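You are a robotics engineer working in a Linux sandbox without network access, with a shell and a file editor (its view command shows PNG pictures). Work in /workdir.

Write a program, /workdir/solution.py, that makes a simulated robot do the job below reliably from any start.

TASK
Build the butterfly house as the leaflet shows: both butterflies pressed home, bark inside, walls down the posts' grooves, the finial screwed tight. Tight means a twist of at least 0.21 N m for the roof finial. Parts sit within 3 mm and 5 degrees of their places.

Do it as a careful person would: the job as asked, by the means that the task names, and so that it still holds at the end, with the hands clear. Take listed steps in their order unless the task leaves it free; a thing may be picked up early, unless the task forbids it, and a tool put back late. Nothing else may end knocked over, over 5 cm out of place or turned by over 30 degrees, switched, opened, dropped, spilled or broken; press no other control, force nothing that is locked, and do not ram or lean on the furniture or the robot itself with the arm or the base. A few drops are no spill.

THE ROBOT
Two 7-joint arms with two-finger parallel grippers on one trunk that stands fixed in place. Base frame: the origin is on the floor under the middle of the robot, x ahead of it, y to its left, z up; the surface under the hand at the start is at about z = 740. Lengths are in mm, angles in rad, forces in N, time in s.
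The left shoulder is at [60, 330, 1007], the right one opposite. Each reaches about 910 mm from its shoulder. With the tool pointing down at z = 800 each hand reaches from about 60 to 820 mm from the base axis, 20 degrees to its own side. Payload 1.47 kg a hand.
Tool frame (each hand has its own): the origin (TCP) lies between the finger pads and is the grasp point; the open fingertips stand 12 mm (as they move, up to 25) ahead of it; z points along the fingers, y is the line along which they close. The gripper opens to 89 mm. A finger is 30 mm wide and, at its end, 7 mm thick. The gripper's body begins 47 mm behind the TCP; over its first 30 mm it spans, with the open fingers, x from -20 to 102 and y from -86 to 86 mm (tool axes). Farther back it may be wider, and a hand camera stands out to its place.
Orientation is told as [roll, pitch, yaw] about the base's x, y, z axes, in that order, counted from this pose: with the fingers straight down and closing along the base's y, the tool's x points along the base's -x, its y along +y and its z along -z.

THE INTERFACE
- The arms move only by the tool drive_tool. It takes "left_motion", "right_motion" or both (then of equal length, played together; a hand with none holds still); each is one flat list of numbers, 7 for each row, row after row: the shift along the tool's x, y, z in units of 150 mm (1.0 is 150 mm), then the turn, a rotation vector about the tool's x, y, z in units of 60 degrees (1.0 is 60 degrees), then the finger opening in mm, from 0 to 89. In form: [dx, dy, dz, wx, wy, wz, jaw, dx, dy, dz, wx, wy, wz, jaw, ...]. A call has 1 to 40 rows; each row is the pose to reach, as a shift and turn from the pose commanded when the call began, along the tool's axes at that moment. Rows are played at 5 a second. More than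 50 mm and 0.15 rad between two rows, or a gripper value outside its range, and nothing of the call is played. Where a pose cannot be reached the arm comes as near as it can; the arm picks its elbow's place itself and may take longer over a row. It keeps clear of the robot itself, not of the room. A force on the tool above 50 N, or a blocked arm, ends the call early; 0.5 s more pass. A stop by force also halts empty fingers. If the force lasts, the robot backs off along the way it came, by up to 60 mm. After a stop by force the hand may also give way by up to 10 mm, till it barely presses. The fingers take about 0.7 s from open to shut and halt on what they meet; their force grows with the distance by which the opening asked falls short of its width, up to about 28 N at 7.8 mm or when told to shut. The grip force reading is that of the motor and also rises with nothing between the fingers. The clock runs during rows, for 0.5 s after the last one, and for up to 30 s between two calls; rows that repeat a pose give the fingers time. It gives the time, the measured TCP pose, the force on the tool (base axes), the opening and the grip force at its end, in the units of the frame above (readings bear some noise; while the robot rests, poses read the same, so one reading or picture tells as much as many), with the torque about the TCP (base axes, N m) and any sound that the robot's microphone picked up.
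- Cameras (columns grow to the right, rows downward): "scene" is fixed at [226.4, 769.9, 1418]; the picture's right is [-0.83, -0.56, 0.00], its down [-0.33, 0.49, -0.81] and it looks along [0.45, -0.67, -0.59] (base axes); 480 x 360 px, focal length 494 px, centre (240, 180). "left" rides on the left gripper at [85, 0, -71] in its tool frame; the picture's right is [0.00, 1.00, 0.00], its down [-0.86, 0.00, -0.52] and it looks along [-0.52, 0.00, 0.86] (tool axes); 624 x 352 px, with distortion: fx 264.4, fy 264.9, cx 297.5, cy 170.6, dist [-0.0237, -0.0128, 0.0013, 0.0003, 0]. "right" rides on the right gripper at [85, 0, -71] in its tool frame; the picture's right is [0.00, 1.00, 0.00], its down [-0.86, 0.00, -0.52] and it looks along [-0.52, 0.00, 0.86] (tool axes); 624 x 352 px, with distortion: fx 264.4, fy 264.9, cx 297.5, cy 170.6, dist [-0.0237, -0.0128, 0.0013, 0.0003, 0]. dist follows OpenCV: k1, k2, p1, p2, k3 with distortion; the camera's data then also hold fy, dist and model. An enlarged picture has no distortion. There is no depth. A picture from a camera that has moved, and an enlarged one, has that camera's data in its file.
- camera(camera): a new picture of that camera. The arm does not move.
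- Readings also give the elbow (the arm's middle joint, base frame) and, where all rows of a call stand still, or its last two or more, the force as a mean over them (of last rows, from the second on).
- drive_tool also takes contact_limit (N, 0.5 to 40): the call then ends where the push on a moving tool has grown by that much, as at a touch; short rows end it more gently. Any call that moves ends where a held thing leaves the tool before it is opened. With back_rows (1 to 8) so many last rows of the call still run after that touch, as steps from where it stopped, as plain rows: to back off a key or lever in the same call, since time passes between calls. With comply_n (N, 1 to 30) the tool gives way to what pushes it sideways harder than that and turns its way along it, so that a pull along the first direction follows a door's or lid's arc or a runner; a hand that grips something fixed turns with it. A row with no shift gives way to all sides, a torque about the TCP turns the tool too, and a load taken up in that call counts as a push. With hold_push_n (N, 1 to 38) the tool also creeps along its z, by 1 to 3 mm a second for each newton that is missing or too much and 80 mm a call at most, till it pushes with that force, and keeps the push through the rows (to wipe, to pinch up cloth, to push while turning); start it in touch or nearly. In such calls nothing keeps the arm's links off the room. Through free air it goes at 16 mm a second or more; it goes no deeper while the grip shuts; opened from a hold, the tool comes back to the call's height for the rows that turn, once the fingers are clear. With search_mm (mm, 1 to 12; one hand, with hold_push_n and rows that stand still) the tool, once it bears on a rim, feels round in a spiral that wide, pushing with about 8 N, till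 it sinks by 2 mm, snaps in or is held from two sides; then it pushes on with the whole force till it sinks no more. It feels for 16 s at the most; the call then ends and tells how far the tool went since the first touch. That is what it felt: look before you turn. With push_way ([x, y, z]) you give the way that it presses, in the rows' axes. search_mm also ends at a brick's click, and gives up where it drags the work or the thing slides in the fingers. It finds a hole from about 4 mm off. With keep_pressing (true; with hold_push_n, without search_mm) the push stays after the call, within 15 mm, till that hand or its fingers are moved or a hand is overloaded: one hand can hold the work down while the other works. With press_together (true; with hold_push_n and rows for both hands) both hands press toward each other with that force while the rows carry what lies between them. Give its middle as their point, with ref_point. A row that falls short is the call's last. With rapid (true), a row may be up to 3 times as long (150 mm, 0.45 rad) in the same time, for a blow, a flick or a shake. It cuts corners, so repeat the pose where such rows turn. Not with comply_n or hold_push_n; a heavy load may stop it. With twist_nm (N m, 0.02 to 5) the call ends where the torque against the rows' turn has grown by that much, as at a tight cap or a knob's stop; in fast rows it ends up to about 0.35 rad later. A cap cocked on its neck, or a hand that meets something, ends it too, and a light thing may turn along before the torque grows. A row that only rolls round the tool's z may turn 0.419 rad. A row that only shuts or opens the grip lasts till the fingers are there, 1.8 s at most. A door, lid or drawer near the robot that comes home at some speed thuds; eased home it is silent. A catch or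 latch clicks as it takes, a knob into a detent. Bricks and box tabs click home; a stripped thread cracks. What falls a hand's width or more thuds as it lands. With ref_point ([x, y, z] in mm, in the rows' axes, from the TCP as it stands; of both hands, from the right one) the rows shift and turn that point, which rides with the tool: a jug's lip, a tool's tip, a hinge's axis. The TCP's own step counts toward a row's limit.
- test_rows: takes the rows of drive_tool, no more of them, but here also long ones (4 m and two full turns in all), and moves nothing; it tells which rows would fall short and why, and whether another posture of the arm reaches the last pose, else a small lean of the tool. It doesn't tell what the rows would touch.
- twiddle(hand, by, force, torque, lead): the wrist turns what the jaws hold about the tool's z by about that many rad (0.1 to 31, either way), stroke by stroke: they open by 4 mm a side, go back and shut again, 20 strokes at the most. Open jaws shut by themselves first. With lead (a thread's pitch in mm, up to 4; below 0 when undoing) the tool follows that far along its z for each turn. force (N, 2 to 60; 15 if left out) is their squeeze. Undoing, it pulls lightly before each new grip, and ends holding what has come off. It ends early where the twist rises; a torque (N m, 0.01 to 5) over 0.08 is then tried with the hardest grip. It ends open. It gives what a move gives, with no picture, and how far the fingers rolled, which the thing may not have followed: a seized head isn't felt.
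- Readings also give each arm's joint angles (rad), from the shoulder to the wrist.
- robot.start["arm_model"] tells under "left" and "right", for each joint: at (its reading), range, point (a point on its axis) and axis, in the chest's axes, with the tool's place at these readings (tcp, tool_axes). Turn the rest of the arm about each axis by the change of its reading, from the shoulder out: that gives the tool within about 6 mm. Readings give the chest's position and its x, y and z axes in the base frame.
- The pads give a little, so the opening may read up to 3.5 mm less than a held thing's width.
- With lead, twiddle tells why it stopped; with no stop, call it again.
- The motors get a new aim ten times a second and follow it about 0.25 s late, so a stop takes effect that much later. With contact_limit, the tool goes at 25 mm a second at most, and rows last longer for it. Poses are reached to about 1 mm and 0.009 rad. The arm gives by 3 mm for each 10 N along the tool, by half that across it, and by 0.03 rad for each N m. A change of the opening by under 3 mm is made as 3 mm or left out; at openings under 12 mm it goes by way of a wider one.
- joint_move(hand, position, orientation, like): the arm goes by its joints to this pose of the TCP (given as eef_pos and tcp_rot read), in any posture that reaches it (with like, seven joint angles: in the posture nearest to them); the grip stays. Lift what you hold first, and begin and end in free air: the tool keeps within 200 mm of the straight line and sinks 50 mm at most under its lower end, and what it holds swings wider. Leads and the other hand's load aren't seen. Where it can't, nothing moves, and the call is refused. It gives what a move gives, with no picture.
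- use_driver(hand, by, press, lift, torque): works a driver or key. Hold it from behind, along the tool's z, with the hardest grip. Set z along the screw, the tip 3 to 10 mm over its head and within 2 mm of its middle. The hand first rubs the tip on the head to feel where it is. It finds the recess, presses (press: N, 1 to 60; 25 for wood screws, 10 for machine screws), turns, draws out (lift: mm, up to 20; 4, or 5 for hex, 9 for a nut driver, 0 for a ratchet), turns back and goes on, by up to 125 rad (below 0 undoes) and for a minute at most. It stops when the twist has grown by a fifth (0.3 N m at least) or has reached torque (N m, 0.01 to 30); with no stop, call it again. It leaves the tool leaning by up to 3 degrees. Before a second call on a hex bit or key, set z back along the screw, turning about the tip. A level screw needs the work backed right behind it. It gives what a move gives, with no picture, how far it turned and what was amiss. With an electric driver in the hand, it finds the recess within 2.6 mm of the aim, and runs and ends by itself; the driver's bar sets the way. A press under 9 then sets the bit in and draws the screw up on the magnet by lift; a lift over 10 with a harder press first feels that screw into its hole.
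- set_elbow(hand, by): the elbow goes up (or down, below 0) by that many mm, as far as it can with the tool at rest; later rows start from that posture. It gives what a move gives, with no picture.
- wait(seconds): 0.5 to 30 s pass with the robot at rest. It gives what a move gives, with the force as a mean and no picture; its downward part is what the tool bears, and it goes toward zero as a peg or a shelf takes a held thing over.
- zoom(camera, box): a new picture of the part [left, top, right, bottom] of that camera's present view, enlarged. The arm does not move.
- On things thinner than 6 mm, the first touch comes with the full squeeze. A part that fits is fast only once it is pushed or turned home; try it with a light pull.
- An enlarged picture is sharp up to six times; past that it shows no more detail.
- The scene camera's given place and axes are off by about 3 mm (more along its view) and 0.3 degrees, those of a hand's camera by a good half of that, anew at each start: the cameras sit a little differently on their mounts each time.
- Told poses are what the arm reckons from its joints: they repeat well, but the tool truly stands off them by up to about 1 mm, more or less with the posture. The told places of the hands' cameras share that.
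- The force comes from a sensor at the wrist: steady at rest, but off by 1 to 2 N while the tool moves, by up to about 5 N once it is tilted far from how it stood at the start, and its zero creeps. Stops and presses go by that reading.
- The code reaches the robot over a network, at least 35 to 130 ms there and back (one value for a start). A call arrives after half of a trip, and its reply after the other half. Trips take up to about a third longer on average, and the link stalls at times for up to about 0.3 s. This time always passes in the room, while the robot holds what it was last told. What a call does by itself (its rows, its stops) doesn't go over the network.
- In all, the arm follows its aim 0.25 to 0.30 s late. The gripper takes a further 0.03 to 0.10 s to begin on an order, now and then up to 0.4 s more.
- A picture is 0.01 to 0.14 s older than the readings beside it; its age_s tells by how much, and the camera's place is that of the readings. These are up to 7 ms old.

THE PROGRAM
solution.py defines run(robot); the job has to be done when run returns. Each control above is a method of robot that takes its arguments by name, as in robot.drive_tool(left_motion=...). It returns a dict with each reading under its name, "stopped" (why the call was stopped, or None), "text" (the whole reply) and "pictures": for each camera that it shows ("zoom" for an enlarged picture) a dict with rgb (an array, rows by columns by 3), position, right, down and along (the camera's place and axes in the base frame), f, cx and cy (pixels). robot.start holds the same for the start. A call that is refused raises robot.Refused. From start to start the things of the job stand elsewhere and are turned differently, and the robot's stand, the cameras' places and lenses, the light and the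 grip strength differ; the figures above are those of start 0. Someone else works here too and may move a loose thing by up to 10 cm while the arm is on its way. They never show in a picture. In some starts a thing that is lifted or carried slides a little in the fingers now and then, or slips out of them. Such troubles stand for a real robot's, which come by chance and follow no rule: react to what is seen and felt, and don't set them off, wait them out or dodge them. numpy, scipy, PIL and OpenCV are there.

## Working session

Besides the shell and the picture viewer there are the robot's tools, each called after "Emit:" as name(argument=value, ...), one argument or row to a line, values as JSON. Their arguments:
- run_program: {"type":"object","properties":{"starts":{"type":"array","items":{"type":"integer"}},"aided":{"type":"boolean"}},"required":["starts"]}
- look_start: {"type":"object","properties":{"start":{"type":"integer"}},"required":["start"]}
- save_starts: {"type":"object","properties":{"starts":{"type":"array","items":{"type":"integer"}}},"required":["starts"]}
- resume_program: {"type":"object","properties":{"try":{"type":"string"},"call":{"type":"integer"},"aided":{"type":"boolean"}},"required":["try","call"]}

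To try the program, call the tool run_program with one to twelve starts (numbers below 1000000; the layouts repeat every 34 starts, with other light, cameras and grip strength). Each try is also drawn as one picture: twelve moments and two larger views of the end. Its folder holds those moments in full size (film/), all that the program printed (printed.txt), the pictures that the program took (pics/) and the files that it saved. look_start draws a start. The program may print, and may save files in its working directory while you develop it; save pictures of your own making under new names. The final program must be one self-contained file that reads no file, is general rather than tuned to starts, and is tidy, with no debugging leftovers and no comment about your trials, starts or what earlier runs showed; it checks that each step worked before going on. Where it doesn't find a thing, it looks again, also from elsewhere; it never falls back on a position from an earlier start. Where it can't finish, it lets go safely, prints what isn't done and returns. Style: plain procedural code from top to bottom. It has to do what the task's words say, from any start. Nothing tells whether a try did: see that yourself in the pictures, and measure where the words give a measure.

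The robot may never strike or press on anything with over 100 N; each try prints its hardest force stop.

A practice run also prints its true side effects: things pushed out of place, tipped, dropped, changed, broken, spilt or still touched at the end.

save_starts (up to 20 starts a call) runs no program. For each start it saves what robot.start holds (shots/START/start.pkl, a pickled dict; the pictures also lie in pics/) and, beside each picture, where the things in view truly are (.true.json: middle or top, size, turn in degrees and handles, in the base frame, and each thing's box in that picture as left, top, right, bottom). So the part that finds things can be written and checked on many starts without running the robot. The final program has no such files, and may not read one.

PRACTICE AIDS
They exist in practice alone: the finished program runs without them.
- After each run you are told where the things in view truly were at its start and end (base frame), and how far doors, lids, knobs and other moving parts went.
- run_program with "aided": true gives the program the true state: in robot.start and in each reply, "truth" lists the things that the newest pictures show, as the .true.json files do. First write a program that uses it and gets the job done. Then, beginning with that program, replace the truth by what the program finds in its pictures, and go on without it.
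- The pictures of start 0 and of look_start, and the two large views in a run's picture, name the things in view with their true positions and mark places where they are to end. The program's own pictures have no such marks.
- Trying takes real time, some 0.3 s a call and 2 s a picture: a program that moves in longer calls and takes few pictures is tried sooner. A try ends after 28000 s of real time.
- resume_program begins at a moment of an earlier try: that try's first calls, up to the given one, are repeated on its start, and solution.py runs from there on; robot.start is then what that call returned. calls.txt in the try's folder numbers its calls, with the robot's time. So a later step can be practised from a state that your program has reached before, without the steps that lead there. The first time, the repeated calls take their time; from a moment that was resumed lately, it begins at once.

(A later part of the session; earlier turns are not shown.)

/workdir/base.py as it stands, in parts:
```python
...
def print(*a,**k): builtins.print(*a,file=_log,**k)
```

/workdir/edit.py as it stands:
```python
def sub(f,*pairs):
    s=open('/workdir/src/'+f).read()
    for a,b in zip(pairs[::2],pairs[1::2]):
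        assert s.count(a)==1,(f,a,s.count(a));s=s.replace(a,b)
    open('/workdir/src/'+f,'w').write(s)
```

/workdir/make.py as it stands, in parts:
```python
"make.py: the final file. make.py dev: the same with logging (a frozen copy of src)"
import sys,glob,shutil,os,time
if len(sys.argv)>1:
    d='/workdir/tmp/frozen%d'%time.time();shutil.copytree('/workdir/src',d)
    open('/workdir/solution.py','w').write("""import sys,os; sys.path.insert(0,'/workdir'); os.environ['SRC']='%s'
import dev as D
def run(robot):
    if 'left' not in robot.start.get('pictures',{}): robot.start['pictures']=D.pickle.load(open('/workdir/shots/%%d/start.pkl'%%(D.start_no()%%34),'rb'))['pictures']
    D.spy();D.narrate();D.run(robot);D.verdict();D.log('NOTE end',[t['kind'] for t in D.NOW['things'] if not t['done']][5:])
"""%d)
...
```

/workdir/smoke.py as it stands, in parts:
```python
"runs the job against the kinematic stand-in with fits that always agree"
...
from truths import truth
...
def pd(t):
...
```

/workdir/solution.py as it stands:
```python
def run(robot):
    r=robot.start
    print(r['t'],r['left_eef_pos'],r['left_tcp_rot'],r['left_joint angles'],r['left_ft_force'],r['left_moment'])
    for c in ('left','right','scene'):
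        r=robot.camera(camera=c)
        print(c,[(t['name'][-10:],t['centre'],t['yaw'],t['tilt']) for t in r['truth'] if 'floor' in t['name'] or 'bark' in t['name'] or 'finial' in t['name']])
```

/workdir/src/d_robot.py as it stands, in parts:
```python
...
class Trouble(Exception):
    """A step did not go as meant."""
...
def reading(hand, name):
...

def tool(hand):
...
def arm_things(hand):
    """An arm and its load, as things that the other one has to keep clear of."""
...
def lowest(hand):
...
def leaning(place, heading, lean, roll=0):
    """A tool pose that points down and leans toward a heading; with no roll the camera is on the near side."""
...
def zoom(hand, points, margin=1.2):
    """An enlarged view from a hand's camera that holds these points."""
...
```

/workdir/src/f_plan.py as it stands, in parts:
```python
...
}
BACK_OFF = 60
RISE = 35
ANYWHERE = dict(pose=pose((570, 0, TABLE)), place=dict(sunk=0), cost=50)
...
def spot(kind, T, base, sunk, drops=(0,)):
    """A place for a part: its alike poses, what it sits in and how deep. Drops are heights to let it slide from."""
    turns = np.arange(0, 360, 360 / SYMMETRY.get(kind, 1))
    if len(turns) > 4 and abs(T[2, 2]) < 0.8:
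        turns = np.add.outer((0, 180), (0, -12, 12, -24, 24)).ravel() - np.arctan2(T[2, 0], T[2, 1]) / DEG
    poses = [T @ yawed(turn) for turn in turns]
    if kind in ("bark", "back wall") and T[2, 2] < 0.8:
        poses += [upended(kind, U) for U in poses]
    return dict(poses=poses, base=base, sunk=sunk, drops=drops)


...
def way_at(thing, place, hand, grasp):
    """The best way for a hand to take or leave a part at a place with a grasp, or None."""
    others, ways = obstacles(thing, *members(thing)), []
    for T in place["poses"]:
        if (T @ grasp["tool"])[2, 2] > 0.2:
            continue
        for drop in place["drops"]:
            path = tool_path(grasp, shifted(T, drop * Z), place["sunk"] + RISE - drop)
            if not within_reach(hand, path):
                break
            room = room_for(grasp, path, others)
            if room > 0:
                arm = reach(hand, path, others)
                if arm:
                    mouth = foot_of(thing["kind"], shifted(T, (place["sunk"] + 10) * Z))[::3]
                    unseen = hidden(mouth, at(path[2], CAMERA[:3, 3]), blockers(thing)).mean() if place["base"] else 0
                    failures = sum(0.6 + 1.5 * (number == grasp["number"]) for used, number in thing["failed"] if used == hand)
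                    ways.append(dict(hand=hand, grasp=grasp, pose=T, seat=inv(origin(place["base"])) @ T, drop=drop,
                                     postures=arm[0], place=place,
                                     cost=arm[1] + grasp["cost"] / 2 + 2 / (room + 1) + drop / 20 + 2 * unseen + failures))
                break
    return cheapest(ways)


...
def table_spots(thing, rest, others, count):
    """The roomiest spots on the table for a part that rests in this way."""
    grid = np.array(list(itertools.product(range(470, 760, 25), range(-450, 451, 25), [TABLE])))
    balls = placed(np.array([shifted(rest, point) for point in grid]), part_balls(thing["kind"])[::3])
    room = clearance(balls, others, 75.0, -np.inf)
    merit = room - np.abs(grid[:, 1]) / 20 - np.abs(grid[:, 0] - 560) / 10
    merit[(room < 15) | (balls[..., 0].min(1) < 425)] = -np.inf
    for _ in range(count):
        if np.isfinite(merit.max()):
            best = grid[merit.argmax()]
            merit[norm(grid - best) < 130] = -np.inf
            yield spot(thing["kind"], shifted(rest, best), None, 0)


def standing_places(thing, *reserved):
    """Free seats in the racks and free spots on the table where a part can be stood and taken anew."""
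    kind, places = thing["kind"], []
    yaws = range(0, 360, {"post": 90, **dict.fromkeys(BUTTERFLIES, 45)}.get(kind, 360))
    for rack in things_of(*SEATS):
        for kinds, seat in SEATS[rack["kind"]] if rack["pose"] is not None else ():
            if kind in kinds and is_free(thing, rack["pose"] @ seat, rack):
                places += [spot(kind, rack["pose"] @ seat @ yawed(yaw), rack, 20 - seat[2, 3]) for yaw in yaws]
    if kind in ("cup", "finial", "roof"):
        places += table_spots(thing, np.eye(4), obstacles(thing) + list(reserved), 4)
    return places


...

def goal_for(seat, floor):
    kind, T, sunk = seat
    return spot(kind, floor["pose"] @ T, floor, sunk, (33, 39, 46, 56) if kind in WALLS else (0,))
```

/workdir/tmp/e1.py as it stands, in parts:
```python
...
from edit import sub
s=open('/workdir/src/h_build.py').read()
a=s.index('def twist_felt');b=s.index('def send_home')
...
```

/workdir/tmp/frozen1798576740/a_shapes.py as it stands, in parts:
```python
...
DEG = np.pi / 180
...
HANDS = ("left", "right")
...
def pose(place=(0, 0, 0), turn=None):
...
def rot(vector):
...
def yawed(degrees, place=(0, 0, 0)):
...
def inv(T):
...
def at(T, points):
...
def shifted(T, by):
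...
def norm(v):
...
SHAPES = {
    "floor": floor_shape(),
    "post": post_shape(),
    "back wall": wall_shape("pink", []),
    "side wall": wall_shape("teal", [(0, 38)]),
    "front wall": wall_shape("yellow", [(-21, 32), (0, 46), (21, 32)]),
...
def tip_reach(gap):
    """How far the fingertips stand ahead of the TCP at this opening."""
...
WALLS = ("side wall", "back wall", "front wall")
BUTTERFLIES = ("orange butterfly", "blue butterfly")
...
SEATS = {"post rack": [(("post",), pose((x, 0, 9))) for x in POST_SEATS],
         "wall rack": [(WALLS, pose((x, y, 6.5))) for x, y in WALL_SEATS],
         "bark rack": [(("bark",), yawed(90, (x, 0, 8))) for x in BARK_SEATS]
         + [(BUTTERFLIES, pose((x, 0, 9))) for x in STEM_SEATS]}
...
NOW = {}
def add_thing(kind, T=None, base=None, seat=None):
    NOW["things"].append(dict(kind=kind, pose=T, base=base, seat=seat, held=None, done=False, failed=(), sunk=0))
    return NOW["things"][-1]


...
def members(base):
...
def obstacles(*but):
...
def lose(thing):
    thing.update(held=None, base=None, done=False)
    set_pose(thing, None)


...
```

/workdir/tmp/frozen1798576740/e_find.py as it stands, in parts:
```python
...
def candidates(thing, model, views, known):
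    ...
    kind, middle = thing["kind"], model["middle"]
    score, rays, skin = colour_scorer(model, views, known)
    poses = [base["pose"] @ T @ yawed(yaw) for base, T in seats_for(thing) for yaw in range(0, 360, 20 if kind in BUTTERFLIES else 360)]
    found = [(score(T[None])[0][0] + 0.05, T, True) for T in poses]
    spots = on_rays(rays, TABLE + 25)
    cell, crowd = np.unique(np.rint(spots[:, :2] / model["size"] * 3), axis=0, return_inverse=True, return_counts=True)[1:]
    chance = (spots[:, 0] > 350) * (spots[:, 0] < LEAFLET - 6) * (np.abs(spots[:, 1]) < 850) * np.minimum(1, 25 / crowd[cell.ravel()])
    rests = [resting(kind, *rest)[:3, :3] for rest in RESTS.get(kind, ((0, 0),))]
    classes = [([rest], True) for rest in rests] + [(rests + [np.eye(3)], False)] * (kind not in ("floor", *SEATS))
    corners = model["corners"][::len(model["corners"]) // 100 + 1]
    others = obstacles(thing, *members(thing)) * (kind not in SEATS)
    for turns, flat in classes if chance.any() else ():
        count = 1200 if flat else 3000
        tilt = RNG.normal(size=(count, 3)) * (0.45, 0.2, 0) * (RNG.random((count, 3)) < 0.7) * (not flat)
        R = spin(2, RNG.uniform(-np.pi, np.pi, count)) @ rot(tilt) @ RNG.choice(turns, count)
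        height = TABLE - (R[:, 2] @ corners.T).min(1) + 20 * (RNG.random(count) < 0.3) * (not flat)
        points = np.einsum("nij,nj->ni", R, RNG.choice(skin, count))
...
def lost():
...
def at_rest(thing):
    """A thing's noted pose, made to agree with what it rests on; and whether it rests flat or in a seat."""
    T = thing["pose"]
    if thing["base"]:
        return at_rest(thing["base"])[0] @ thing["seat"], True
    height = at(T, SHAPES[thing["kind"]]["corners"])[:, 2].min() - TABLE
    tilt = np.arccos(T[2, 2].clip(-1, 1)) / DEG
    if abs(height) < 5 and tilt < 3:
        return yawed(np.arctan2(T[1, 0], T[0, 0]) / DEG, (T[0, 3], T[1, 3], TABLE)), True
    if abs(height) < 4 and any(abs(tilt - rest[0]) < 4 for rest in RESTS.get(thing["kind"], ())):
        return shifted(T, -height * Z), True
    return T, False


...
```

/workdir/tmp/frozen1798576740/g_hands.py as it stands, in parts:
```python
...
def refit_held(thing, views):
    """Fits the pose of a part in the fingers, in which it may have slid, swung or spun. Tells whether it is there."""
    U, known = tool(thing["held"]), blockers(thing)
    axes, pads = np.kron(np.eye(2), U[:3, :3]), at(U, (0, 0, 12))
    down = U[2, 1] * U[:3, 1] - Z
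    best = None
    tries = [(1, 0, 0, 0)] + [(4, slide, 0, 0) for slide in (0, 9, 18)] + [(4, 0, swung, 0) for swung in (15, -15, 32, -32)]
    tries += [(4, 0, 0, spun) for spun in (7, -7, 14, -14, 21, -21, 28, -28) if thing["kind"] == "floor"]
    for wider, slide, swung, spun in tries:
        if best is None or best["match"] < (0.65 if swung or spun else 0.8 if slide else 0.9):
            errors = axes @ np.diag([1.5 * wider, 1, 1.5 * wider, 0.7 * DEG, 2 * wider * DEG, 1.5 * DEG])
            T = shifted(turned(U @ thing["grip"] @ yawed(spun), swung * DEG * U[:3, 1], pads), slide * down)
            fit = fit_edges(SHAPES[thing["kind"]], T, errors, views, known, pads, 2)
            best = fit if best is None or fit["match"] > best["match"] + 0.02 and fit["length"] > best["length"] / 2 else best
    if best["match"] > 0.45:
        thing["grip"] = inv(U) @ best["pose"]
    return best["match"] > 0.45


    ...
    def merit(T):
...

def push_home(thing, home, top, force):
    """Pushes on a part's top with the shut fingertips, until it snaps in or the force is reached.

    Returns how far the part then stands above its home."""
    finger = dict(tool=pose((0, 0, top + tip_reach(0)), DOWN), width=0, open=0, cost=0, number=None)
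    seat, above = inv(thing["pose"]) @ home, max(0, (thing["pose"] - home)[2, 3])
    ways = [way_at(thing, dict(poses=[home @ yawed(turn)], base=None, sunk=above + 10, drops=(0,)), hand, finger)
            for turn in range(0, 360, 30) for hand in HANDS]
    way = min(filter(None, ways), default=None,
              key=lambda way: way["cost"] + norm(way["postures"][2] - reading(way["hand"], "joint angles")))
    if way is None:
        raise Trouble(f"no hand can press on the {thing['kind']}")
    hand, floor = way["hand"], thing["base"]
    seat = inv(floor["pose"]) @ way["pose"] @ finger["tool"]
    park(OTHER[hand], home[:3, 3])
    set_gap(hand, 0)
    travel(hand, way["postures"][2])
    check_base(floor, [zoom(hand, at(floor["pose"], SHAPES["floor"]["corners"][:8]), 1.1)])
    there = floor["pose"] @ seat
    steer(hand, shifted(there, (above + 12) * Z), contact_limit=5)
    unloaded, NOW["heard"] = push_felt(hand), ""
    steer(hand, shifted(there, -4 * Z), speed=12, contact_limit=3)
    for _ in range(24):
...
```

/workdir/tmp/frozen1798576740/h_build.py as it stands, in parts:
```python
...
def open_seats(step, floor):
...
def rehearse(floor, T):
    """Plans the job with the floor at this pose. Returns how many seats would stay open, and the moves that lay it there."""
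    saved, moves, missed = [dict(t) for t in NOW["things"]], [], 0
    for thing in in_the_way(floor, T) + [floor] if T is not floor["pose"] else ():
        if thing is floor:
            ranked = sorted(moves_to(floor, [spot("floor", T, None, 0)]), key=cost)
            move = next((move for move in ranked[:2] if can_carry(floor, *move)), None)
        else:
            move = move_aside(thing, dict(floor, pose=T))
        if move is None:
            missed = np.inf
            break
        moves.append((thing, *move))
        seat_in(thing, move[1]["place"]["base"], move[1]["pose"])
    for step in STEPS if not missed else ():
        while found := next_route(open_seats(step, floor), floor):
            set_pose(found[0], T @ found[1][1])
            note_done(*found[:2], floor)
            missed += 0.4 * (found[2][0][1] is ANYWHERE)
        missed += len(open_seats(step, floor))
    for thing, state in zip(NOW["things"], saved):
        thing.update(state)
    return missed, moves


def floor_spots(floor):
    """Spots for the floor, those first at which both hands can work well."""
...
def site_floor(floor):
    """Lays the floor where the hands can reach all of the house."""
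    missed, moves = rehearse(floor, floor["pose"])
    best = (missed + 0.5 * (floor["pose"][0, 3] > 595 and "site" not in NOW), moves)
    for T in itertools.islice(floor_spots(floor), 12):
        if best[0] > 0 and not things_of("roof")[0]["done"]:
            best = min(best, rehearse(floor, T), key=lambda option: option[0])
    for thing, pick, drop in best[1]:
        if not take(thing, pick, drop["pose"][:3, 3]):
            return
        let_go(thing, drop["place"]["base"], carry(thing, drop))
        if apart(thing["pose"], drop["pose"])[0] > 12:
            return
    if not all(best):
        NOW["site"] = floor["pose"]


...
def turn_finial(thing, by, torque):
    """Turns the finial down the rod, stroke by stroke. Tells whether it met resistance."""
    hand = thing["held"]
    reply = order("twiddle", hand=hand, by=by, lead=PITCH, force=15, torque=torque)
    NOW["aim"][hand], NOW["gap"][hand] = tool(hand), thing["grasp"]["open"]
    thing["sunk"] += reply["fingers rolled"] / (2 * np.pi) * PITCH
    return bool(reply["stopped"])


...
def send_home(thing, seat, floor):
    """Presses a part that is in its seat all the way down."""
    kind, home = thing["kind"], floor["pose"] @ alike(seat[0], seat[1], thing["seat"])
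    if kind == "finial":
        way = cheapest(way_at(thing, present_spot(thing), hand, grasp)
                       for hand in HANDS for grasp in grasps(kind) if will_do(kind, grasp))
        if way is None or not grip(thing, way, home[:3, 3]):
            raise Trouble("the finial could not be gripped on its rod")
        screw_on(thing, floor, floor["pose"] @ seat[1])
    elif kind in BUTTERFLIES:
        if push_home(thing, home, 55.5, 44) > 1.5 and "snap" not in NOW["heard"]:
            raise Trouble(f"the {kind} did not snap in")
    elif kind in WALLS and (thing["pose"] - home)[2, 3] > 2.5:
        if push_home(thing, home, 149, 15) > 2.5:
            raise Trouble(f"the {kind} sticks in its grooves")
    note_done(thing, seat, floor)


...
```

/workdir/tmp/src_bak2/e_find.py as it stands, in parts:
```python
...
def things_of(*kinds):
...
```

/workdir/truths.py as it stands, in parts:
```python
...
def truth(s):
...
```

```bash
cd /workdir && python - <<'EOF'
from edit import sub
sub('a_shapes.py','''held=None, done=False, failed=(), sunk=0))''','''held=None, done=False, failed=(), sunk=0, was=None))''',
'''    thing.update(held=None, base=None, done=False)
''','''    thing.update(held=None, base=None, done=False, was=None if thing["held"] else thing["pose"])
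''')
sub('e_find.py','''[(rests + [np.eye(3)], False)] * (kind not in ("floor", *SEATS))''','''[(rests + [np.eye(3)], False)] * (kind not in SEATS and (kind != "floor" or "grasp" in thing))''')
sub('f_plan.py','''def goal_for(seat, floor):''','''def ways_to_press(thing, home):
    """The ways in which a hand can push on a part's top with its shut fingertips; upright if it can, else leaning."""
    above = max(0, (thing["pose"] - home)[2, 3])
    for leans in ((0,), (20, -20)):
        ways = []
        for lean, turn, hand in itertools.product(leans, range(0, 360, 30), HANDS):
            H = pose(TOPS[thing["kind"]] * Z, rot(X * lean * DEG) @ DOWN) @ pose((0, 6.6 * np.sign(lean), -tip_reach(0)))
            ways.append(way_at(thing, dict(poses=[home @ yawed(turn)], base=None, sunk=above + 10, drops=(0,)), hand,
                               dict(tool=H, width=0, open=0, cost=0, number=None)))
        if any(ways):
            break
    return list(filter(None, ways))


def goal_for(seat, floor):''','''BACK_OFF = 60
''','''TOPS = {**dict.fromkeys(BUTTERFLIES, 57.5), **dict.fromkeys(WALLS, 149)}
BACK_OFF = 60
''')
sub('g_hands.py','''def push_home(thing, home, top, force):''','''def push_home(thing, home, force):''',
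'''    finger = dict(tool=pose((0, 0, top + tip_reach(0)), DOWN), width=0, open=0, cost=0, number=None)
    seat, above = inv(thing["pose"]) @ home, max(0, (thing["pose"] - home)[2, 3])
    ways = [way_at(thing, dict(poses=[home @ yawed(turn)], base=None, sunk=above + 10, drops=(0,)), hand, finger)
            for turn in range(0, 360, 30) for hand in HANDS]
    way = min(filter(None, ways), default=None,
              key=lambda way: way["cost"] + norm(way["postures"][2] - reading(way["hand"], "joint angles")))
    if way is None:
        raise Trouble(f"no hand can press on the {thing['kind']}")
    hand, floor = way["hand"], thing["base"]
    seat = inv(floor["pose"]) @ way["pose"] @ finger["tool"]
''','''    way = min(ways_to_press(thing, home), default=None,
              key=lambda way: way["cost"] + norm(way["postures"][2] - reading(way["hand"], "joint angles")))
    if way is None:
        NOW.pop("site")
        raise Trouble(f"no hand can press on the {thing['kind']}")
    hand, floor, above = way["hand"], thing["base"], max(0, (thing["pose"] - home)[2, 3])
    seat = inv(floor["pose"]) @ way["pose"] @ way["grasp"]["tool"]
''','''    tries += [(4, 0, 0, spun) for spun in (7, -7, 14, -14, 21, -21, 28, -28) if thing["kind"] == "floor"]
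''','''    tries += [(4, 0, 0, side * spun) for spun in range(7, 90, 7) for side in (1, -1) if thing["kind"] == "floor"]
''','''    hand = thing["held"]
    start, others = tool(hand), obstacles() + arm_things(OTHER[hand])
    height = start[2, 3] - lowest(hand) + TABLE + 20
''','''    hand = thing["held"]
    refit_held(thing, [zoom(hand, at(tool(hand) @ thing["grip"], SHAPES[thing["kind"]]["corners"]), 1.5)])
    start, others = tool(hand), obstacles() + arm_things(OTHER[hand])
    others += [dict(t, pose=t["was"]) for t in lost() if t["was"] is not None]
    height = start[2, 3] - lowest(hand) + TABLE + RISE
''')
sub('h_build.py','''push_home(thing, home, 55.5, 44) > 1.5''','''push_home(thing, home, 44) > 1.5''','''push_home(thing, home, 149, 15)''','''push_home(thing, home, 15)''',
'''for move in ranked[:2] if can_carry''','''for move in ranked[:4] if can_carry''',
'''            missed += 0.4 * (found[2][0][1] is ANYWHERE)
        missed += len(open_seats(step, floor))
''','''            missed += 0.4 * (found[2][0][1] is ANYWHERE)
            missed += found[0]["kind"] in BUTTERFLIES and not ways_to_press(found[0], found[0]["pose"])
        missed += len(open_seats(step, floor))
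''','''    best = (missed + 0.5 * (floor["pose"][0, 3] > 595 and "site" not in NOW), moves)
''','''    best = (missed + 0.5 * (floor["pose"][0, 3] > 595 and "site" not in NOW) + 9 * (not at_rest(floor)[1]), moves)
''')
EOF
cat > allsmoke.sh <<'EOF'
#!/bin/bash
# allsmoke.sh N... : two at a time
export OMP_NUM_THREADS=1
printf "%s\n" "$@" | xargs -P 2 -I{} sh -c 'python smoke.py {} 2>&1 | tail -3 | cut -c1-200'
EOF
chmod +x allsmoke.sh; ./allsmoke.sh 1 7 13 15; for n in 1 7 13 15; do grep -E "rehearse|TROUBLE|no way" tmp/smoke$n.txt | cut -c1-120; echo; done
```

```text
7 71s sim 556 []
13 92s sim 509 []
15 71s sim 484 []
Still running in the background as job /tmp/bash_jobs.1000/be430e98623d (pid 8715).
```

```bash
cd /workdir && grep -E "rehearse|TROUBLE|no way|MOVE" tmp/smoke1.txt | cut -c1-120 | head -50
```

```text
   0.0 NOTE rehearse [639.  60.  90.] 2.4 []
   0.0 NOTE rehearse [600.  55. 110.] 0.4 ['finial', 'floor']
   0.0 NOTE rehearse [610. 100.  70.] 0.4 ['finial', 'floor']
   0.0 MOVE finial left 90 28.6 [511.  76. 755.  64.   0.  92.]
  29.9 MOVE floor left 0 6 [639.  60. 740.  90.   0.   0.]
  45.4 NOTE rehearse [600.  55. 110.] 0.4 []
  45.4 NOTE rehearse [600.  55. 110.] 0.4 ['floor']
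  45.4 NOTE no way left [ 600.   55. 1010.  -40.    0. -180.] [ 610.  100. 1000.  -80.    0. -180.]
  45.4 NOTE no way left [ 600.   55. 1010.   80.   -0.  180.] [ 610.  100. 1000.   40.   -0. -180.]
  45.4 NOTE no way left [ 600.   55. 1010.  -70.    0. -180.] [ 610.  100. 1000. -110.    0. -180.]
  45.4 NOTE rehearse [610. 100.  70.] 0.4 ['floor']
  45.4 MOVE floor left 0 6 [600.  55. 740. 110.   0.   0.]
  55.2 NOTE rehearse [600.  55. 110.] 0.4 []
  55.2 NOTE rehearse [600.  55. 110.] 0.4 ['floor']
  55.2 NOTE no way left [ 600.   55. 1010.  -40.    0. -180.] [ 610.  100. 1000.  -80.    0. -180.]
  55.2 NOTE no way left [ 600.   55. 1010.   80.   -0.  180.] [ 610.  100. 1000.   40.   -0. -180.]
  55.2 NOTE no way left [ 600.   55. 1010.  -70.    0. -180.] [ 610.  100. 1000. -110.    0. -180.]
  55.2 NOTE no way left [ 600.   55. 1010.  110.   -0.  180.] [ 610.  100. 1000.   70.   -0.  180.]
  55.2 NOTE rehearse [610. 100.  70.] inf []
  55.2 MOVE floor left 0 6 [600.  55. 740. 110.   0.   0.]
  64.9 NOTE rehearse [600.  55. 110.] 0.4 []
  64.9 NOTE rehearse [600.  55. 110.] 0.4 ['floor']
  64.9 NOTE no way left [ 600.   55. 1010.  -40.    0. -180.] [ 610.  100. 1000.  -80.    0. -180.]
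  64.9 NOTE no way left [ 600.   55. 1010.   80.   -0.  180.] [ 610.  100. 1000.   40.   -0. -180.]
  64.9 NOTE no way left [ 600.   55. 1010.  -70.    0. -180.] [ 610.  100. 1000. -110.    0. -180.]
  64.9 NOTE no way left [ 600.   55. 1010.  110.   -0.  180.] [ 610.  100. 1000.   70.   -0.  180.]
  64.9 NOTE rehearse [610. 100.  70.] inf []
  64.9 MOVE floor left 0 6 [600.  55. 740. 110.   0.   0.]
  74.6 NOTE rehearse [600.  55. 110.] 0.4 []
  74.6 NOTE rehearse [600.  55. 110.] 0.4 ['floor']
  74.6 NOTE no way left [ 600.   55. 1010.  -40.    0. -180.] [ 610.  100. 1000.  -80.    0. -180.]
  74.6 NOTE rehearse [610. 100.  70.] 0.4 ['floor']
  74.6 MOVE floor left 0 6 [600.  55. 740. 110.   0.   0.]
  84.3 NOTE rehearse [600.  55. 110.] 0.4 []
  84.3 NOTE rehearse [600.  55. 110.] 0.4 ['floor']
  84.3 NOTE no way left [ 600.   55. 1010.  -40.    0. -180.] [ 610.  100. 1000.  -80.    0. -180.]
  84.3 NOTE no way left [ 600.   55. 1010.   80.   -0.  180.] [ 610.  100. 1000.   40.   -0. -180.]
  84.3 NOTE no way left [ 600.   55. 1010.  -70.    0. -180.] [ 610.  100. 1000. -110.    0. -180.]
  84.3 NOTE rehearse [610. 100.  70.] 0.4 ['floor']
  84.3 MOVE floor left 0 6 [600.  55. 740. 110.   0.   0.]
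  94.1 NOTE rehearse [600.  55. 110.] 0.4 []
  94.1 NOTE rehearse [600.  55. 110.] 0.4 ['floor']
  94.1 NOTE no way left [ 600.   55. 1010.  -40.    0. -180.] [ 610.  100. 1000.  -80.    0. -180.]
  94.1 NOTE no way left [ 600.   55. 1010.   80.   -0.  180.] [ 610.  100. 1000.   40.   -0. -180.]
  94.1 NOTE no way left [ 600.   55. 1010.  -70.    0. -180.] [ 610.  100. 1000. -110.    0. -180.]
  94.1 NOTE no way left [ 600.   55. 1010.  110.   -0.  180.] [ 610.  100. 1000.   70.   -0.  180.]
  94.1 NOTE rehearse [610. 100.  70.] inf []
  94.1 MOVE floor left 0 6 [600.  55. 740. 110.   0.   0.]
 103.8 NOTE rehearse [600.  55. 110.] 0.4 []
 103.8 NOTE rehearse [600.  55. 110.] 0.4 ['floor']
```

```bash
cd /workdir && kill -- -$(cat /tmp/bash_jobs.1000/be430e98623d/pid); python - <<'EOF'
from edit import sub
sub('h_build.py','''    missed, moves = rehearse(floor, floor["pose"])
    best = (missed + 0.5 * (floor["pose"][0, 3] > 595 and "site" not in NOW) + 9 * (not at_rest(floor)[1]), moves)
    for T in itertools.islice(floor_spots(floor), 12):
        if best[0] > 0 and not things_of("roof")[0]["done"]:
            best = min(best, rehearse(floor, T), key=lambda option: option[0])
    for thing, pick, drop in best[1]:
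''','''    least, plan = np.inf, []
    for T in [floor["pose"]] * at_rest(floor)[1] + list(itertools.islice(floor_spots(floor), 12)):
        if least > 0.1 and not things_of("roof")[0]["done"]:
            missed, moves = rehearse(floor, T)
            missed += 0.05 * bool(moves) + 0.5 * (T[0, 3] > 595 and not members(floor))
            if missed < least:
                least, plan = missed, moves
    for thing, pick, drop in plan:
''','''    if not all(best):
        NOW["site"]''','''    if least < 1 or not plan:
        NOW["site"]''')
sub('e_find.py','''    if abs(height) < 5 and tilt < 3:
        return yawed''','''    if abs(height) < 5 and tilt < 3:
        return yawed''')
EOF
(timeout 560 ./allsmoke.sh 1 3; grep -E "rehearse|TROUBLE|no way|MOVE" tmp/smoke1.txt | cut -c1-120 | head -40)
```

```text
3 42s sim 471 []
1 112s sim 547 []
   0.0 NOTE rehearse [639.  60.  90.] 2.4 []
   0.0 NOTE rehearse [600.  55. 110.] 0.4 ['finial', 'floor']
   0.0 NOTE rehearse [610. 100.  70.] 0.4 ['finial', 'floor']
   0.0 MOVE finial left 90 28.6 [511.  76. 755.  64.   0.  92.]
  29.9 MOVE floor left 0 6 [639.  60. 740.  90.   0.   0.]
  45.4 MOVE orange butterfly right 60 47.5 [ 548. -224.  745.   80.    0.   80.]
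  73.0 MOVE orange butterfly left 20 33.5 [ 460. -199.  749. -147.    0.    0.]
 103.8 MOVE cup right 20 30 [ 811. -202.  740.  -87.    0.    0.]
 127.5 MOVE cup left 20 30 [ 570. -275.  740.   30.    0.    0.]
 158.0 MOVE blue butterfly right 60 47.5 [ 724. -278.  745. -123.    0.   80.]
 181.6 MOVE blue butterfly left 0 33.5 [ 460. -199.  749. -147.    0.    0.]
 211.7 MOVE bark right 35 40 [485. -76. 748. -12.   0.   0.]
 234.5 MOVE bark left 35 40 [495. -27. 748. -12.   0.   0.]
 268.0 MOVE post left 0 20 [476. 302. 748. 104.   0.   0.]
 290.7 MOVE post left 0 20 [487. 254. 748. 104.   0.   0.]
 314.5 MOVE post left 0 20 [ 511.  156.  748. -166.    0.    0.]
 337.2 MOVE post left 0 20 [ 499.  205.  748. -166.    0.    0.]
 356.2 MOVE side wall left 10 80 [ 727.  342.  746. -108.    0.    0.]
 379.3 MOVE side wall left 20 80 [ 789.  212.  746. -108.    0.    0.]
 403.8 MOVE back wall left 20 80 [ 822.  311.  746. -108.    0.    0.]
 427.8 MOVE front wall left 10 80 [ 694.  243.  746. -108.    0.    0.]
 447.1 MOVE roof right 20 32 [ 700. -100.  740.  -90.    0.    0.]
 472.1 MOVE finial left 60 28.6 [550. 400. 755. -90.   0. -91.]
 479.0 MOVE finial right 45 28.6 [ 595. -155.  755.    0.    0.   91.]
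 501.0 MOVE finial left 30 28.6 [ 595. -175.  740.   30.    0.    0.]
 530.2 MOVE finial left 0 28.6 [595. 325. 740. 120.   0.   0.]
```

View /workdir/runs/022_start1/film/00_0s.png

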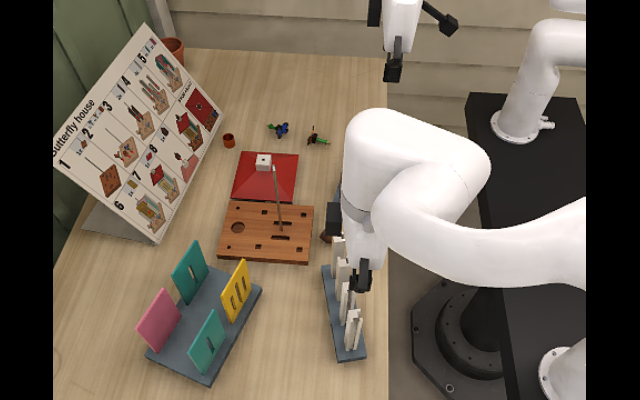

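```bash
cd /workdir && ./allsmoke.sh 16 17 18 19 20 21 22 23 24 25 26 27 28 29 30 31 33 0 2 4 5 6 8 9 10 11 12 14 32 > tmp/allsmoke.txt 2>&1; cat tmp/allsmoke.txt
```

```text
Still running in the background as job /tmp/bash_jobs.1000/854cac905237 (pid 8812).
```

```bash
cd /workdir; cat tmp/allsmoke.txt; pgrep -fa smoke.py
```

```text
16 80s sim 505 []
17 94s sim 517 []
18 55s sim 471 []
19 75s sim 499 []
20 59s sim 487 []
22 68s sim 524 []
21 147s sim 528 []
23 60s sim 475 []
25 55s sim 506 []
26 67s sim 500 []
24 135s sim 487 []
28 65s sim 514 []
29 62s sim 476 []
30 56s sim 491 []
27 213s sim 517 []
31 69s sim 477 []
33 74s sim 489 []
0 38s sim 463 []
2 64s sim 482 []
4 68s sim 497 []
6 52s sim 496 []
8 75s sim 547 []
5 194s sim 557 ['finial']
9 65s sim 531 []
10 45s sim 481 []
12 87s sim 516 []
11 124s sim 551 []
14 99s sim 464 []
32 113s sim 519 []
```

```bash
cd /workdir && grep -E "rehearse|TROUBLE|no way|MOVE|put down" tmp/smoke5.txt | cut -c1-120 | sed -n '1,8p;22,50p'; for n in $(seq 0 33); do echo -n "$n:$(grep -c MOVE tmp/smoke$n.txt)/$(grep -c TROUBLE tmp/smoke$n.txt)/$(grep -c 'put down' tmp/smoke$n.txt)/$(grep -c 'MOVE floor' tmp/smoke$n.txt) "; done; grep -h TROUBLE tmp/smoke*.txt | cut -c8- | sort | uniq -c
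```

```text
   0.0 NOTE rehearse [685.  61. -90.] 3.0 []
   0.0 NOTE rehearse [550. 100. -90.] 1.0 ['floor']
   0.0 NOTE no way left [ 685.   64. 1012.   90.   20.  180.] [ 530.   97. 1002.  -90.   20. -180.]
   0.0 NOTE no way left [ 683.   64. 1012.  120.   20.  180.] [ 532.   97. 1002.  -60.   20. -180.]
   0.0 NOTE no way left [ 685.   64. 1012.  -90.  -20. -180.] [ 530.   97. 1002.   90.  -20.  180.]
   0.0 NOTE no way left [ 683.   64. 1012.  -60.  -20. -180.] [ 532.   97. 1002.  120.  -20. -180.]
   0.0 NOTE rehearse [530. 100.  90.] inf []
   0.0 NOTE rehearse [570.  70. -90.] 1.4 ['floor']
   0.0 NOTE no way left [ 685.   64. 1012.   90.   20.  180.] [ 510.   67. 1002.  -90.   20. -180.]
   0.0 NOTE no way left [ 685.   64. 1012.  -90.  -20. -180.] [ 510.   67. 1002.   90.  -20.  180.]
   0.0 NOTE no way left [ 683.   64. 1012.  -60.  -20. -180.] [ 512.   67. 1002.  120.  -20. -180.]
   0.0 NOTE rehearse [510.  70.  90.] inf []
   0.0 NOTE no way left [ 685.   64. 1012.   90.   20.  180.] [ 570.   97. 1002.  -90.   20. -180.]
   0.0 NOTE no way left [ 683.   64. 1012.  120.   20.  180.] [ 572.   97. 1002.  -60.   20. -180.]
   0.0 NOTE no way left [ 685.   64. 1012.  -90.  -20. -180.] [ 570.   97. 1002.   90.  -20.  180.]
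   0.0 NOTE no way left [ 683.   64. 1012.  -60.  -20. -180.] [ 572.   97. 1002.  120.  -20. -180.]
   0.0 NOTE rehearse [570. 100.  90.] inf []
   0.0 NOTE no way left [ 685.   64. 1012.   90.   20.  180.] [ 490.   97. 1002.  -90.   20. -180.]
   0.0 NOTE no way left [ 683.   64. 1012.  120.   20.  180.] [ 492.   97. 1002.  -60.   20. -180.]
   0.0 NOTE no way left [ 685.   64. 1012.  -90.  -20. -180.] [ 490.   97. 1002.   90.  -20.  180.]
   0.0 NOTE no way left [ 683.   64. 1012.  -60.  -20. -180.] [ 492.   97. 1002.  120.  -20. -180.]
   0.0 NOTE rehearse [490. 100.  90.] inf []
   0.0 NOTE no way left [ 685.   64. 1012.   90.   20.  180.] [ 528.  127. 1002. -120.   20. -180.]
   0.0 NOTE no way left [ 683.   64. 1012.  120.   20.  180.] [ 530.  127. 1002.  -90.   20. -180.]
   0.0 NOTE rehearse [530. 130.  60.] 1.0 ['floor']
   0.0 NOTE no way left [ 685.   64. 1012.   90.   20.  180.] [ 551.   67. 1002.  -80.   20. -180.]
   0.0 NOTE no way left [ 685.   64. 1012.  -90.  -20. -180.] [ 551.   67. 1002.  100.  -20.  180.]
   0.0 NOTE rehearse [550.  70. 100.] inf []
   0.0 MOVE floor left 20 6 [685.  61. 740. -90.   0.   0.]
  24.4 MOVE cup right 0 30 [ 643. -103.  740.   83.    0.    0.]
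  53.8 MOVE orange butterfly right 60 47.5 [ 701. -372.  745.  -84.    0.   80.]
  81.6 MOVE orange butterfly right 0 33.5 [ 560. -241.  749.  180.    0.    0.]
 114.4 MOVE blue butterfly right 40 47.5 [ 755. -280.  745. -132.    0.   80.]
 140.6 MOVE blue butterfly right 0 33.5 [ 560. -241.  749. -135.    0.    0.]
 166.0 MOVE bark right 65 40 [ 560. -115.  748.    0.    0.    0.]
 195.2 MOVE bark right 35 40 [560. -65. 748.   0.   0.   0.]
 218.8 MOVE post left 0 20 [632. 418. 748.  70.   0.   0.]
0:19/0/0/0 1:23/0/2/1 2:20/0/0/1 3:19/0/0/0 4:21/0/0/1 5:35/0/32/1 6:21/0/0/1 7:22/0/0/1 8:23/0/0/1 9:22/0/0/1 10:19/0/0/0 11:22/0/0/1 12:21/0/0/1 13:20/0/0/1 14:20/0/0/1 15:21/0/0/1 16:21/0/0/1 17:21/0/0/1 18:20/0/0/1 19:21/0/0/1 20:20/0/0/1 21:21/0/2/1 22:20/0/0/1 23:20/0/0/1 24:20/0/0/1 25:21/0/0/1 26:21/0/0/1 27:21/0/2/1 28:20/0/0/1 29:21/0/0/1 30:21/0/0/1 31:19/0/0/1 32:21/0/0/2 33:20/0/0/1 
```

```bash
cd /workdir && grep -E "rehearse|TROUBLE|MOVE|put down" tmp/smoke5.txt | cut -c1-120 | sed -n '1,13p;28,42p'; python -c "
from truths import truth
for n in (5,21,27,32):
    print(n,[(t['name'][-9:],t['centre'][:2],t['yaw']) for t in truth(n) if any(k in t['name'] for k in ('floor','finial','roof'))])"; for n in 21 27 32; do grep -E "rehearse|MOVE (finial|floor)|put down" tmp/smoke$n.txt | cut -c1-90 | grep -v inf; done
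```

```text
   0.0 NOTE rehearse [685.  61. -90.] 3.0 []
   0.0 NOTE rehearse [550. 100. -90.] 1.0 ['floor']
   0.0 NOTE rehearse [530. 100.  90.] inf []
   0.0 NOTE rehearse [570.  70. -90.] 1.4 ['floor']
   0.0 NOTE rehearse [550. 130.  90.] inf []
   0.0 NOTE rehearse [570. 130. -90.] 0.4 ['floor']
   0.0 NOTE rehearse [590. 100. -90.] 1.4 ['floor']
   0.0 NOTE rehearse [510. 130.  90.] inf []
   0.0 NOTE rehearse [510.  70.  90.] inf []
   0.0 NOTE rehearse [570. 100.  90.] inf []
   0.0 NOTE rehearse [490. 100.  90.] inf []
   0.0 NOTE rehearse [530. 130.  60.] 1.0 ['floor']
   0.0 NOTE rehearse [550.  70. 100.] inf []
 362.2 MOVE side wall left 0 80 [747. 328. 746. -58.   0.   0.]
 384.8 MOVE back wall left 20 80 [830. 379. 746. -58.   0.   0.]
 402.1 MOVE back wall left 10 80 [747. 328. 746. -58.   0.   0.]
 425.1 MOVE front wall left 20 80 [800. 238. 746. -58.   0.   0.]
 452.1 MOVE roof right 20 32 [ 750. -100.  740.  -90.    0.    0.]
 478.7 MOVE finial right 70 28.6 [ 614. -265.  755.   95.    0.   92.]
 489.9 NOTE put down finial
 489.9 NOTE put down finial
 490.1 MOVE finial right 45 28.6 [695.  -5. 755.   0.   0.  91.]
 499.1 NOTE put down finial
 499.1 NOTE put down finial
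 499.3 MOVE finial right 45 28.6 [695.  -5. 755.   0.   0.  91.]
 503.2 NOTE put down finial
 503.2 NOTE put down finial
 503.4 MOVE finial right 45 28.6 [695.  -5. 755.   0.   0.  91.]
5 [('use floor', [652.0, 61.0], -90.0), ('ouse roof', [750.0, -100.0], -90.0), ('of finial', [634.0, -263.0], 95.0)]
21 [('use floor', [677.0, 98.0], -106.0), ('ouse roof', [660.0, -108.0], 77.0), ('of finial', [499.0, 74.0], 82.0)]
27 [('use floor', [661.0, -46.0], 69.0), ('ouse roof', [661.0, -261.0], -91.0), ('of finial', [687.0, -407.0], -104.0)]
32 [('use floor', [685.0, 63.0], -89.0), ('ouse roof', [704.0, -116.0], -4.0), ('of finial', [585.0, -234.0], 136.0)]
   0.0 NOTE rehearse [ 709.   89. -106.] 5.0 []
   0.0 NOTE rehearse [550. 100. -90.] 1.4 ['finial', 'floor']
   0.0 NOTE rehearse [590. 100. -90.] 0.4 ['finial', 'floor']
   0.0 NOTE rehearse [570.  70. -90.] 0.4 ['finial', 'floor']
   0.0 NOTE rehearse [570. 130. -80.] 0.4 ['finial', 'floor']
   0.0 NOTE rehearse [610. 130. -80.] 0.4 ['finial', 'floor']
   0.0 MOVE finial left 60 28.6 [479.  77. 755.  82.  -0.  92.]
  29.4 MOVE floor left 20 6 [ 709.   89.  740. -106.    0.    0.]
 468.5 MOVE finial left 60 28.6 [581. 436. 755. -45.   0. -91.]
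 477.9 NOTE put down finial
 477.9 NOTE put down finial
 478.1 MOVE finial right 45 28.6 [645. -55. 755.   0.   0.  91.]
 500.6 MOVE finial left 0 28.6 [645. -75. 740.   0.   0.   0.]
   0.0 NOTE rehearse [630. -34.  69.] 3.4 []
   0.0 NOTE rehearse [530.  10.  90.] 0.4 ['floor']
   0.0 NOTE rehearse [550.  10. -90.] 0.4 ['floor']
   0.0 NOTE rehearse [550. -20.  90.] 0.4 ['floor']
   0.0 NOTE rehearse [530.  10.  60.] 0.4 ['floor']
   0.0 NOTE rehearse [510. -20.  90.] 0.4 ['floor']
   0.0 NOTE rehearse [490.  10.  90.] 0.4 ['floor']
   0.0 NOTE rehearse [550.  40.  90.] 1.4 ['floor']
   0.0 NOTE rehearse [570.  10.  80.] 1.4 ['floor']
   0.0 NOTE rehearse [510.  40.  80.] 0.4 ['floor']
   0.0 NOTE rehearse [590. -20.  90.] 0.4 ['floor']
   0.0 NOTE rehearse [570. -20. -90.] 0.4 ['floor']
   0.0 NOTE rehearse [550. -20.  60.] 0.4 ['floor']
   0.0 MOVE floor right 0 6 [630. -34. 740.  69.   0.   0.]
 112.5 NOTE put down blue butterfly
 112.5 NOTE put down blue butterfly
 455.6 MOVE finial right 90 28.6 [ 706. -412.  755. -104.    0.   92.]
 474.2 MOVE finial right 45 28.6 [ 570. -470.  755.    0.    0.  -91.]
 492.6 MOVE finial right 0 28.6 [ 620. -150.  740.   30.    0.    0.]
   0.0 NOTE rehearse [718.  64. -89.] 3.0 []
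   0.0 NOTE rehearse [590. 115. -20.] 1.4 ['floor']
   0.0 NOTE rehearse [590. 100.  20.] 1.0 ['floor']
   0.0 MOVE floor left 20 6 [718.  64. 740. -89.   0.   0.]
  24.0 NOTE rehearse [590. 100.  20.] 1.0 []
  24.0 NOTE rehearse [580.  70.  90.] 0.0 ['floor']
  24.0 MOVE floor left 0 6 [590. 100. 740.  20.   0.   0.]
 430.6 MOVE finial right 60 28.6 [ 571. -248.  755.  136.    0.   92.]
 454.0 MOVE finial left 45 28.6 [ 665. -100.  755.   90.    0.  -91.]
 497.4 MOVE finial left 0 28.6 [545. 400. 740. 150.   0.   0.]
```

```bash
cd /workdir && python - <<'EOF'
from edit import sub
sub('f_plan.py','''    for _ in range(count):
        if np.isfinite(merit.max()):
            best = grid[merit.argmax()]
            merit[norm(grid - best) < 130] = -np.inf
            yield spot(thing["kind"], shifted(rest, best), None, 0)
''','''    for rank in range(count):
        if np.isfinite(merit.max()):
            best = grid[merit.argmax()]
            merit[norm(grid - best) < 105] = -np.inf
            yield dict(spot(thing["kind"], shifted(rest, best), None, 0), cost=rank / 12)
''','''obstacles(thing) + list(reserved), 4)''','''obstacles(thing) + list(reserved), 14)''',
'''sunk=sunk, drops=drops)''','''sunk=sunk, drops=drops, cost=0)''',
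'''                                     cost=arm[1] + grasp["cost"] / 2 + 2 / (room + 1) + drop / 20 + 2 * unseen + failures))''',
'''                                     cost=arm[1] + grasp["cost"] / 2 + place["cost"] + 2 / (room + 1) + drop / 20
                                     + 2 * unseen + failures))''',
'''dict(poses=[home @ yawed(turn)], base=None, sunk=above + 10, drops=(0,))''','''dict(spot(thing["kind"], home, None, above + 10), poses=[home @ yawed(turn)])''')
EOF
(timeout 570 ./allsmoke.sh 5 21 27 1; for n in 5 21 27 1; do grep -E "MOVE (finial|floor)|put down" tmp/smoke$n.txt | cut -c1-90 | head; done)
```

```text
21 84s sim 505 []
5 111s sim 546 []
1 93s sim 540 []
27 243s sim 518 []
   0.0 MOVE floor left 20 6 [685.  61. 740. -90.   0.   0.]
 476.2 MOVE finial right 70 28.6 [ 614. -265.  755.   95.    0.   92.]
 500.1 MOVE finial left 45 28.6 [709. -11. 755. 135.  -0. -91.]
 528.5 MOVE finial left 0 28.6 [470. 325. 740. 150.   0.   0.]
   0.0 MOVE finial left 60 28.6 [479.  77. 755.  82.  -0.  92.]
  28.2 MOVE floor left 20 6 [ 709.   89.  740. -106.    0.    0.]
 460.7 MOVE finial left 45 28.6 [ 595.  470.  755. -180.    0.  -91.]
 485.9 MOVE finial left 0 28.6 [595. 450. 740. 180.   0.   0.]
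   0.0 MOVE floor right 0 6 [630. -34. 740.  69.   0.   0.]
 112.5 NOTE put down blue butterfly
 112.5 NOTE put down blue butterfly
 455.6 MOVE finial right 90 28.6 [ 706. -412.  755. -104.    0.   92.]
 476.9 MOVE finial right 45 28.6 [ 620. -280.  755. -180.    0.  -91.]
 493.4 MOVE finial right 0 28.6 [ 570. -450.  740.  150.    0.    0.]
   0.0 MOVE finial right 90 28.6 [511.  76. 755.  64.   0.  92.]
  25.1 MOVE floor left 0 6 [639.  60. 740.  90.   0.   0.]
 466.5 MOVE finial right 45 28.6 [ 570. -330.  755. -180.    0.  -91.]
 490.4 MOVE finial left 30 28.6 [ 595. -175.  740.   30.    0.    0.]
 521.0 MOVE finial left 0 28.6 [595. 325. 740. 120.   0.   0.]
```

```bash
cd /workdir && python make.py dev && df -h /workdir | tail -1
```

```text
/dev/vda        252G   15G   67G  18% /
```

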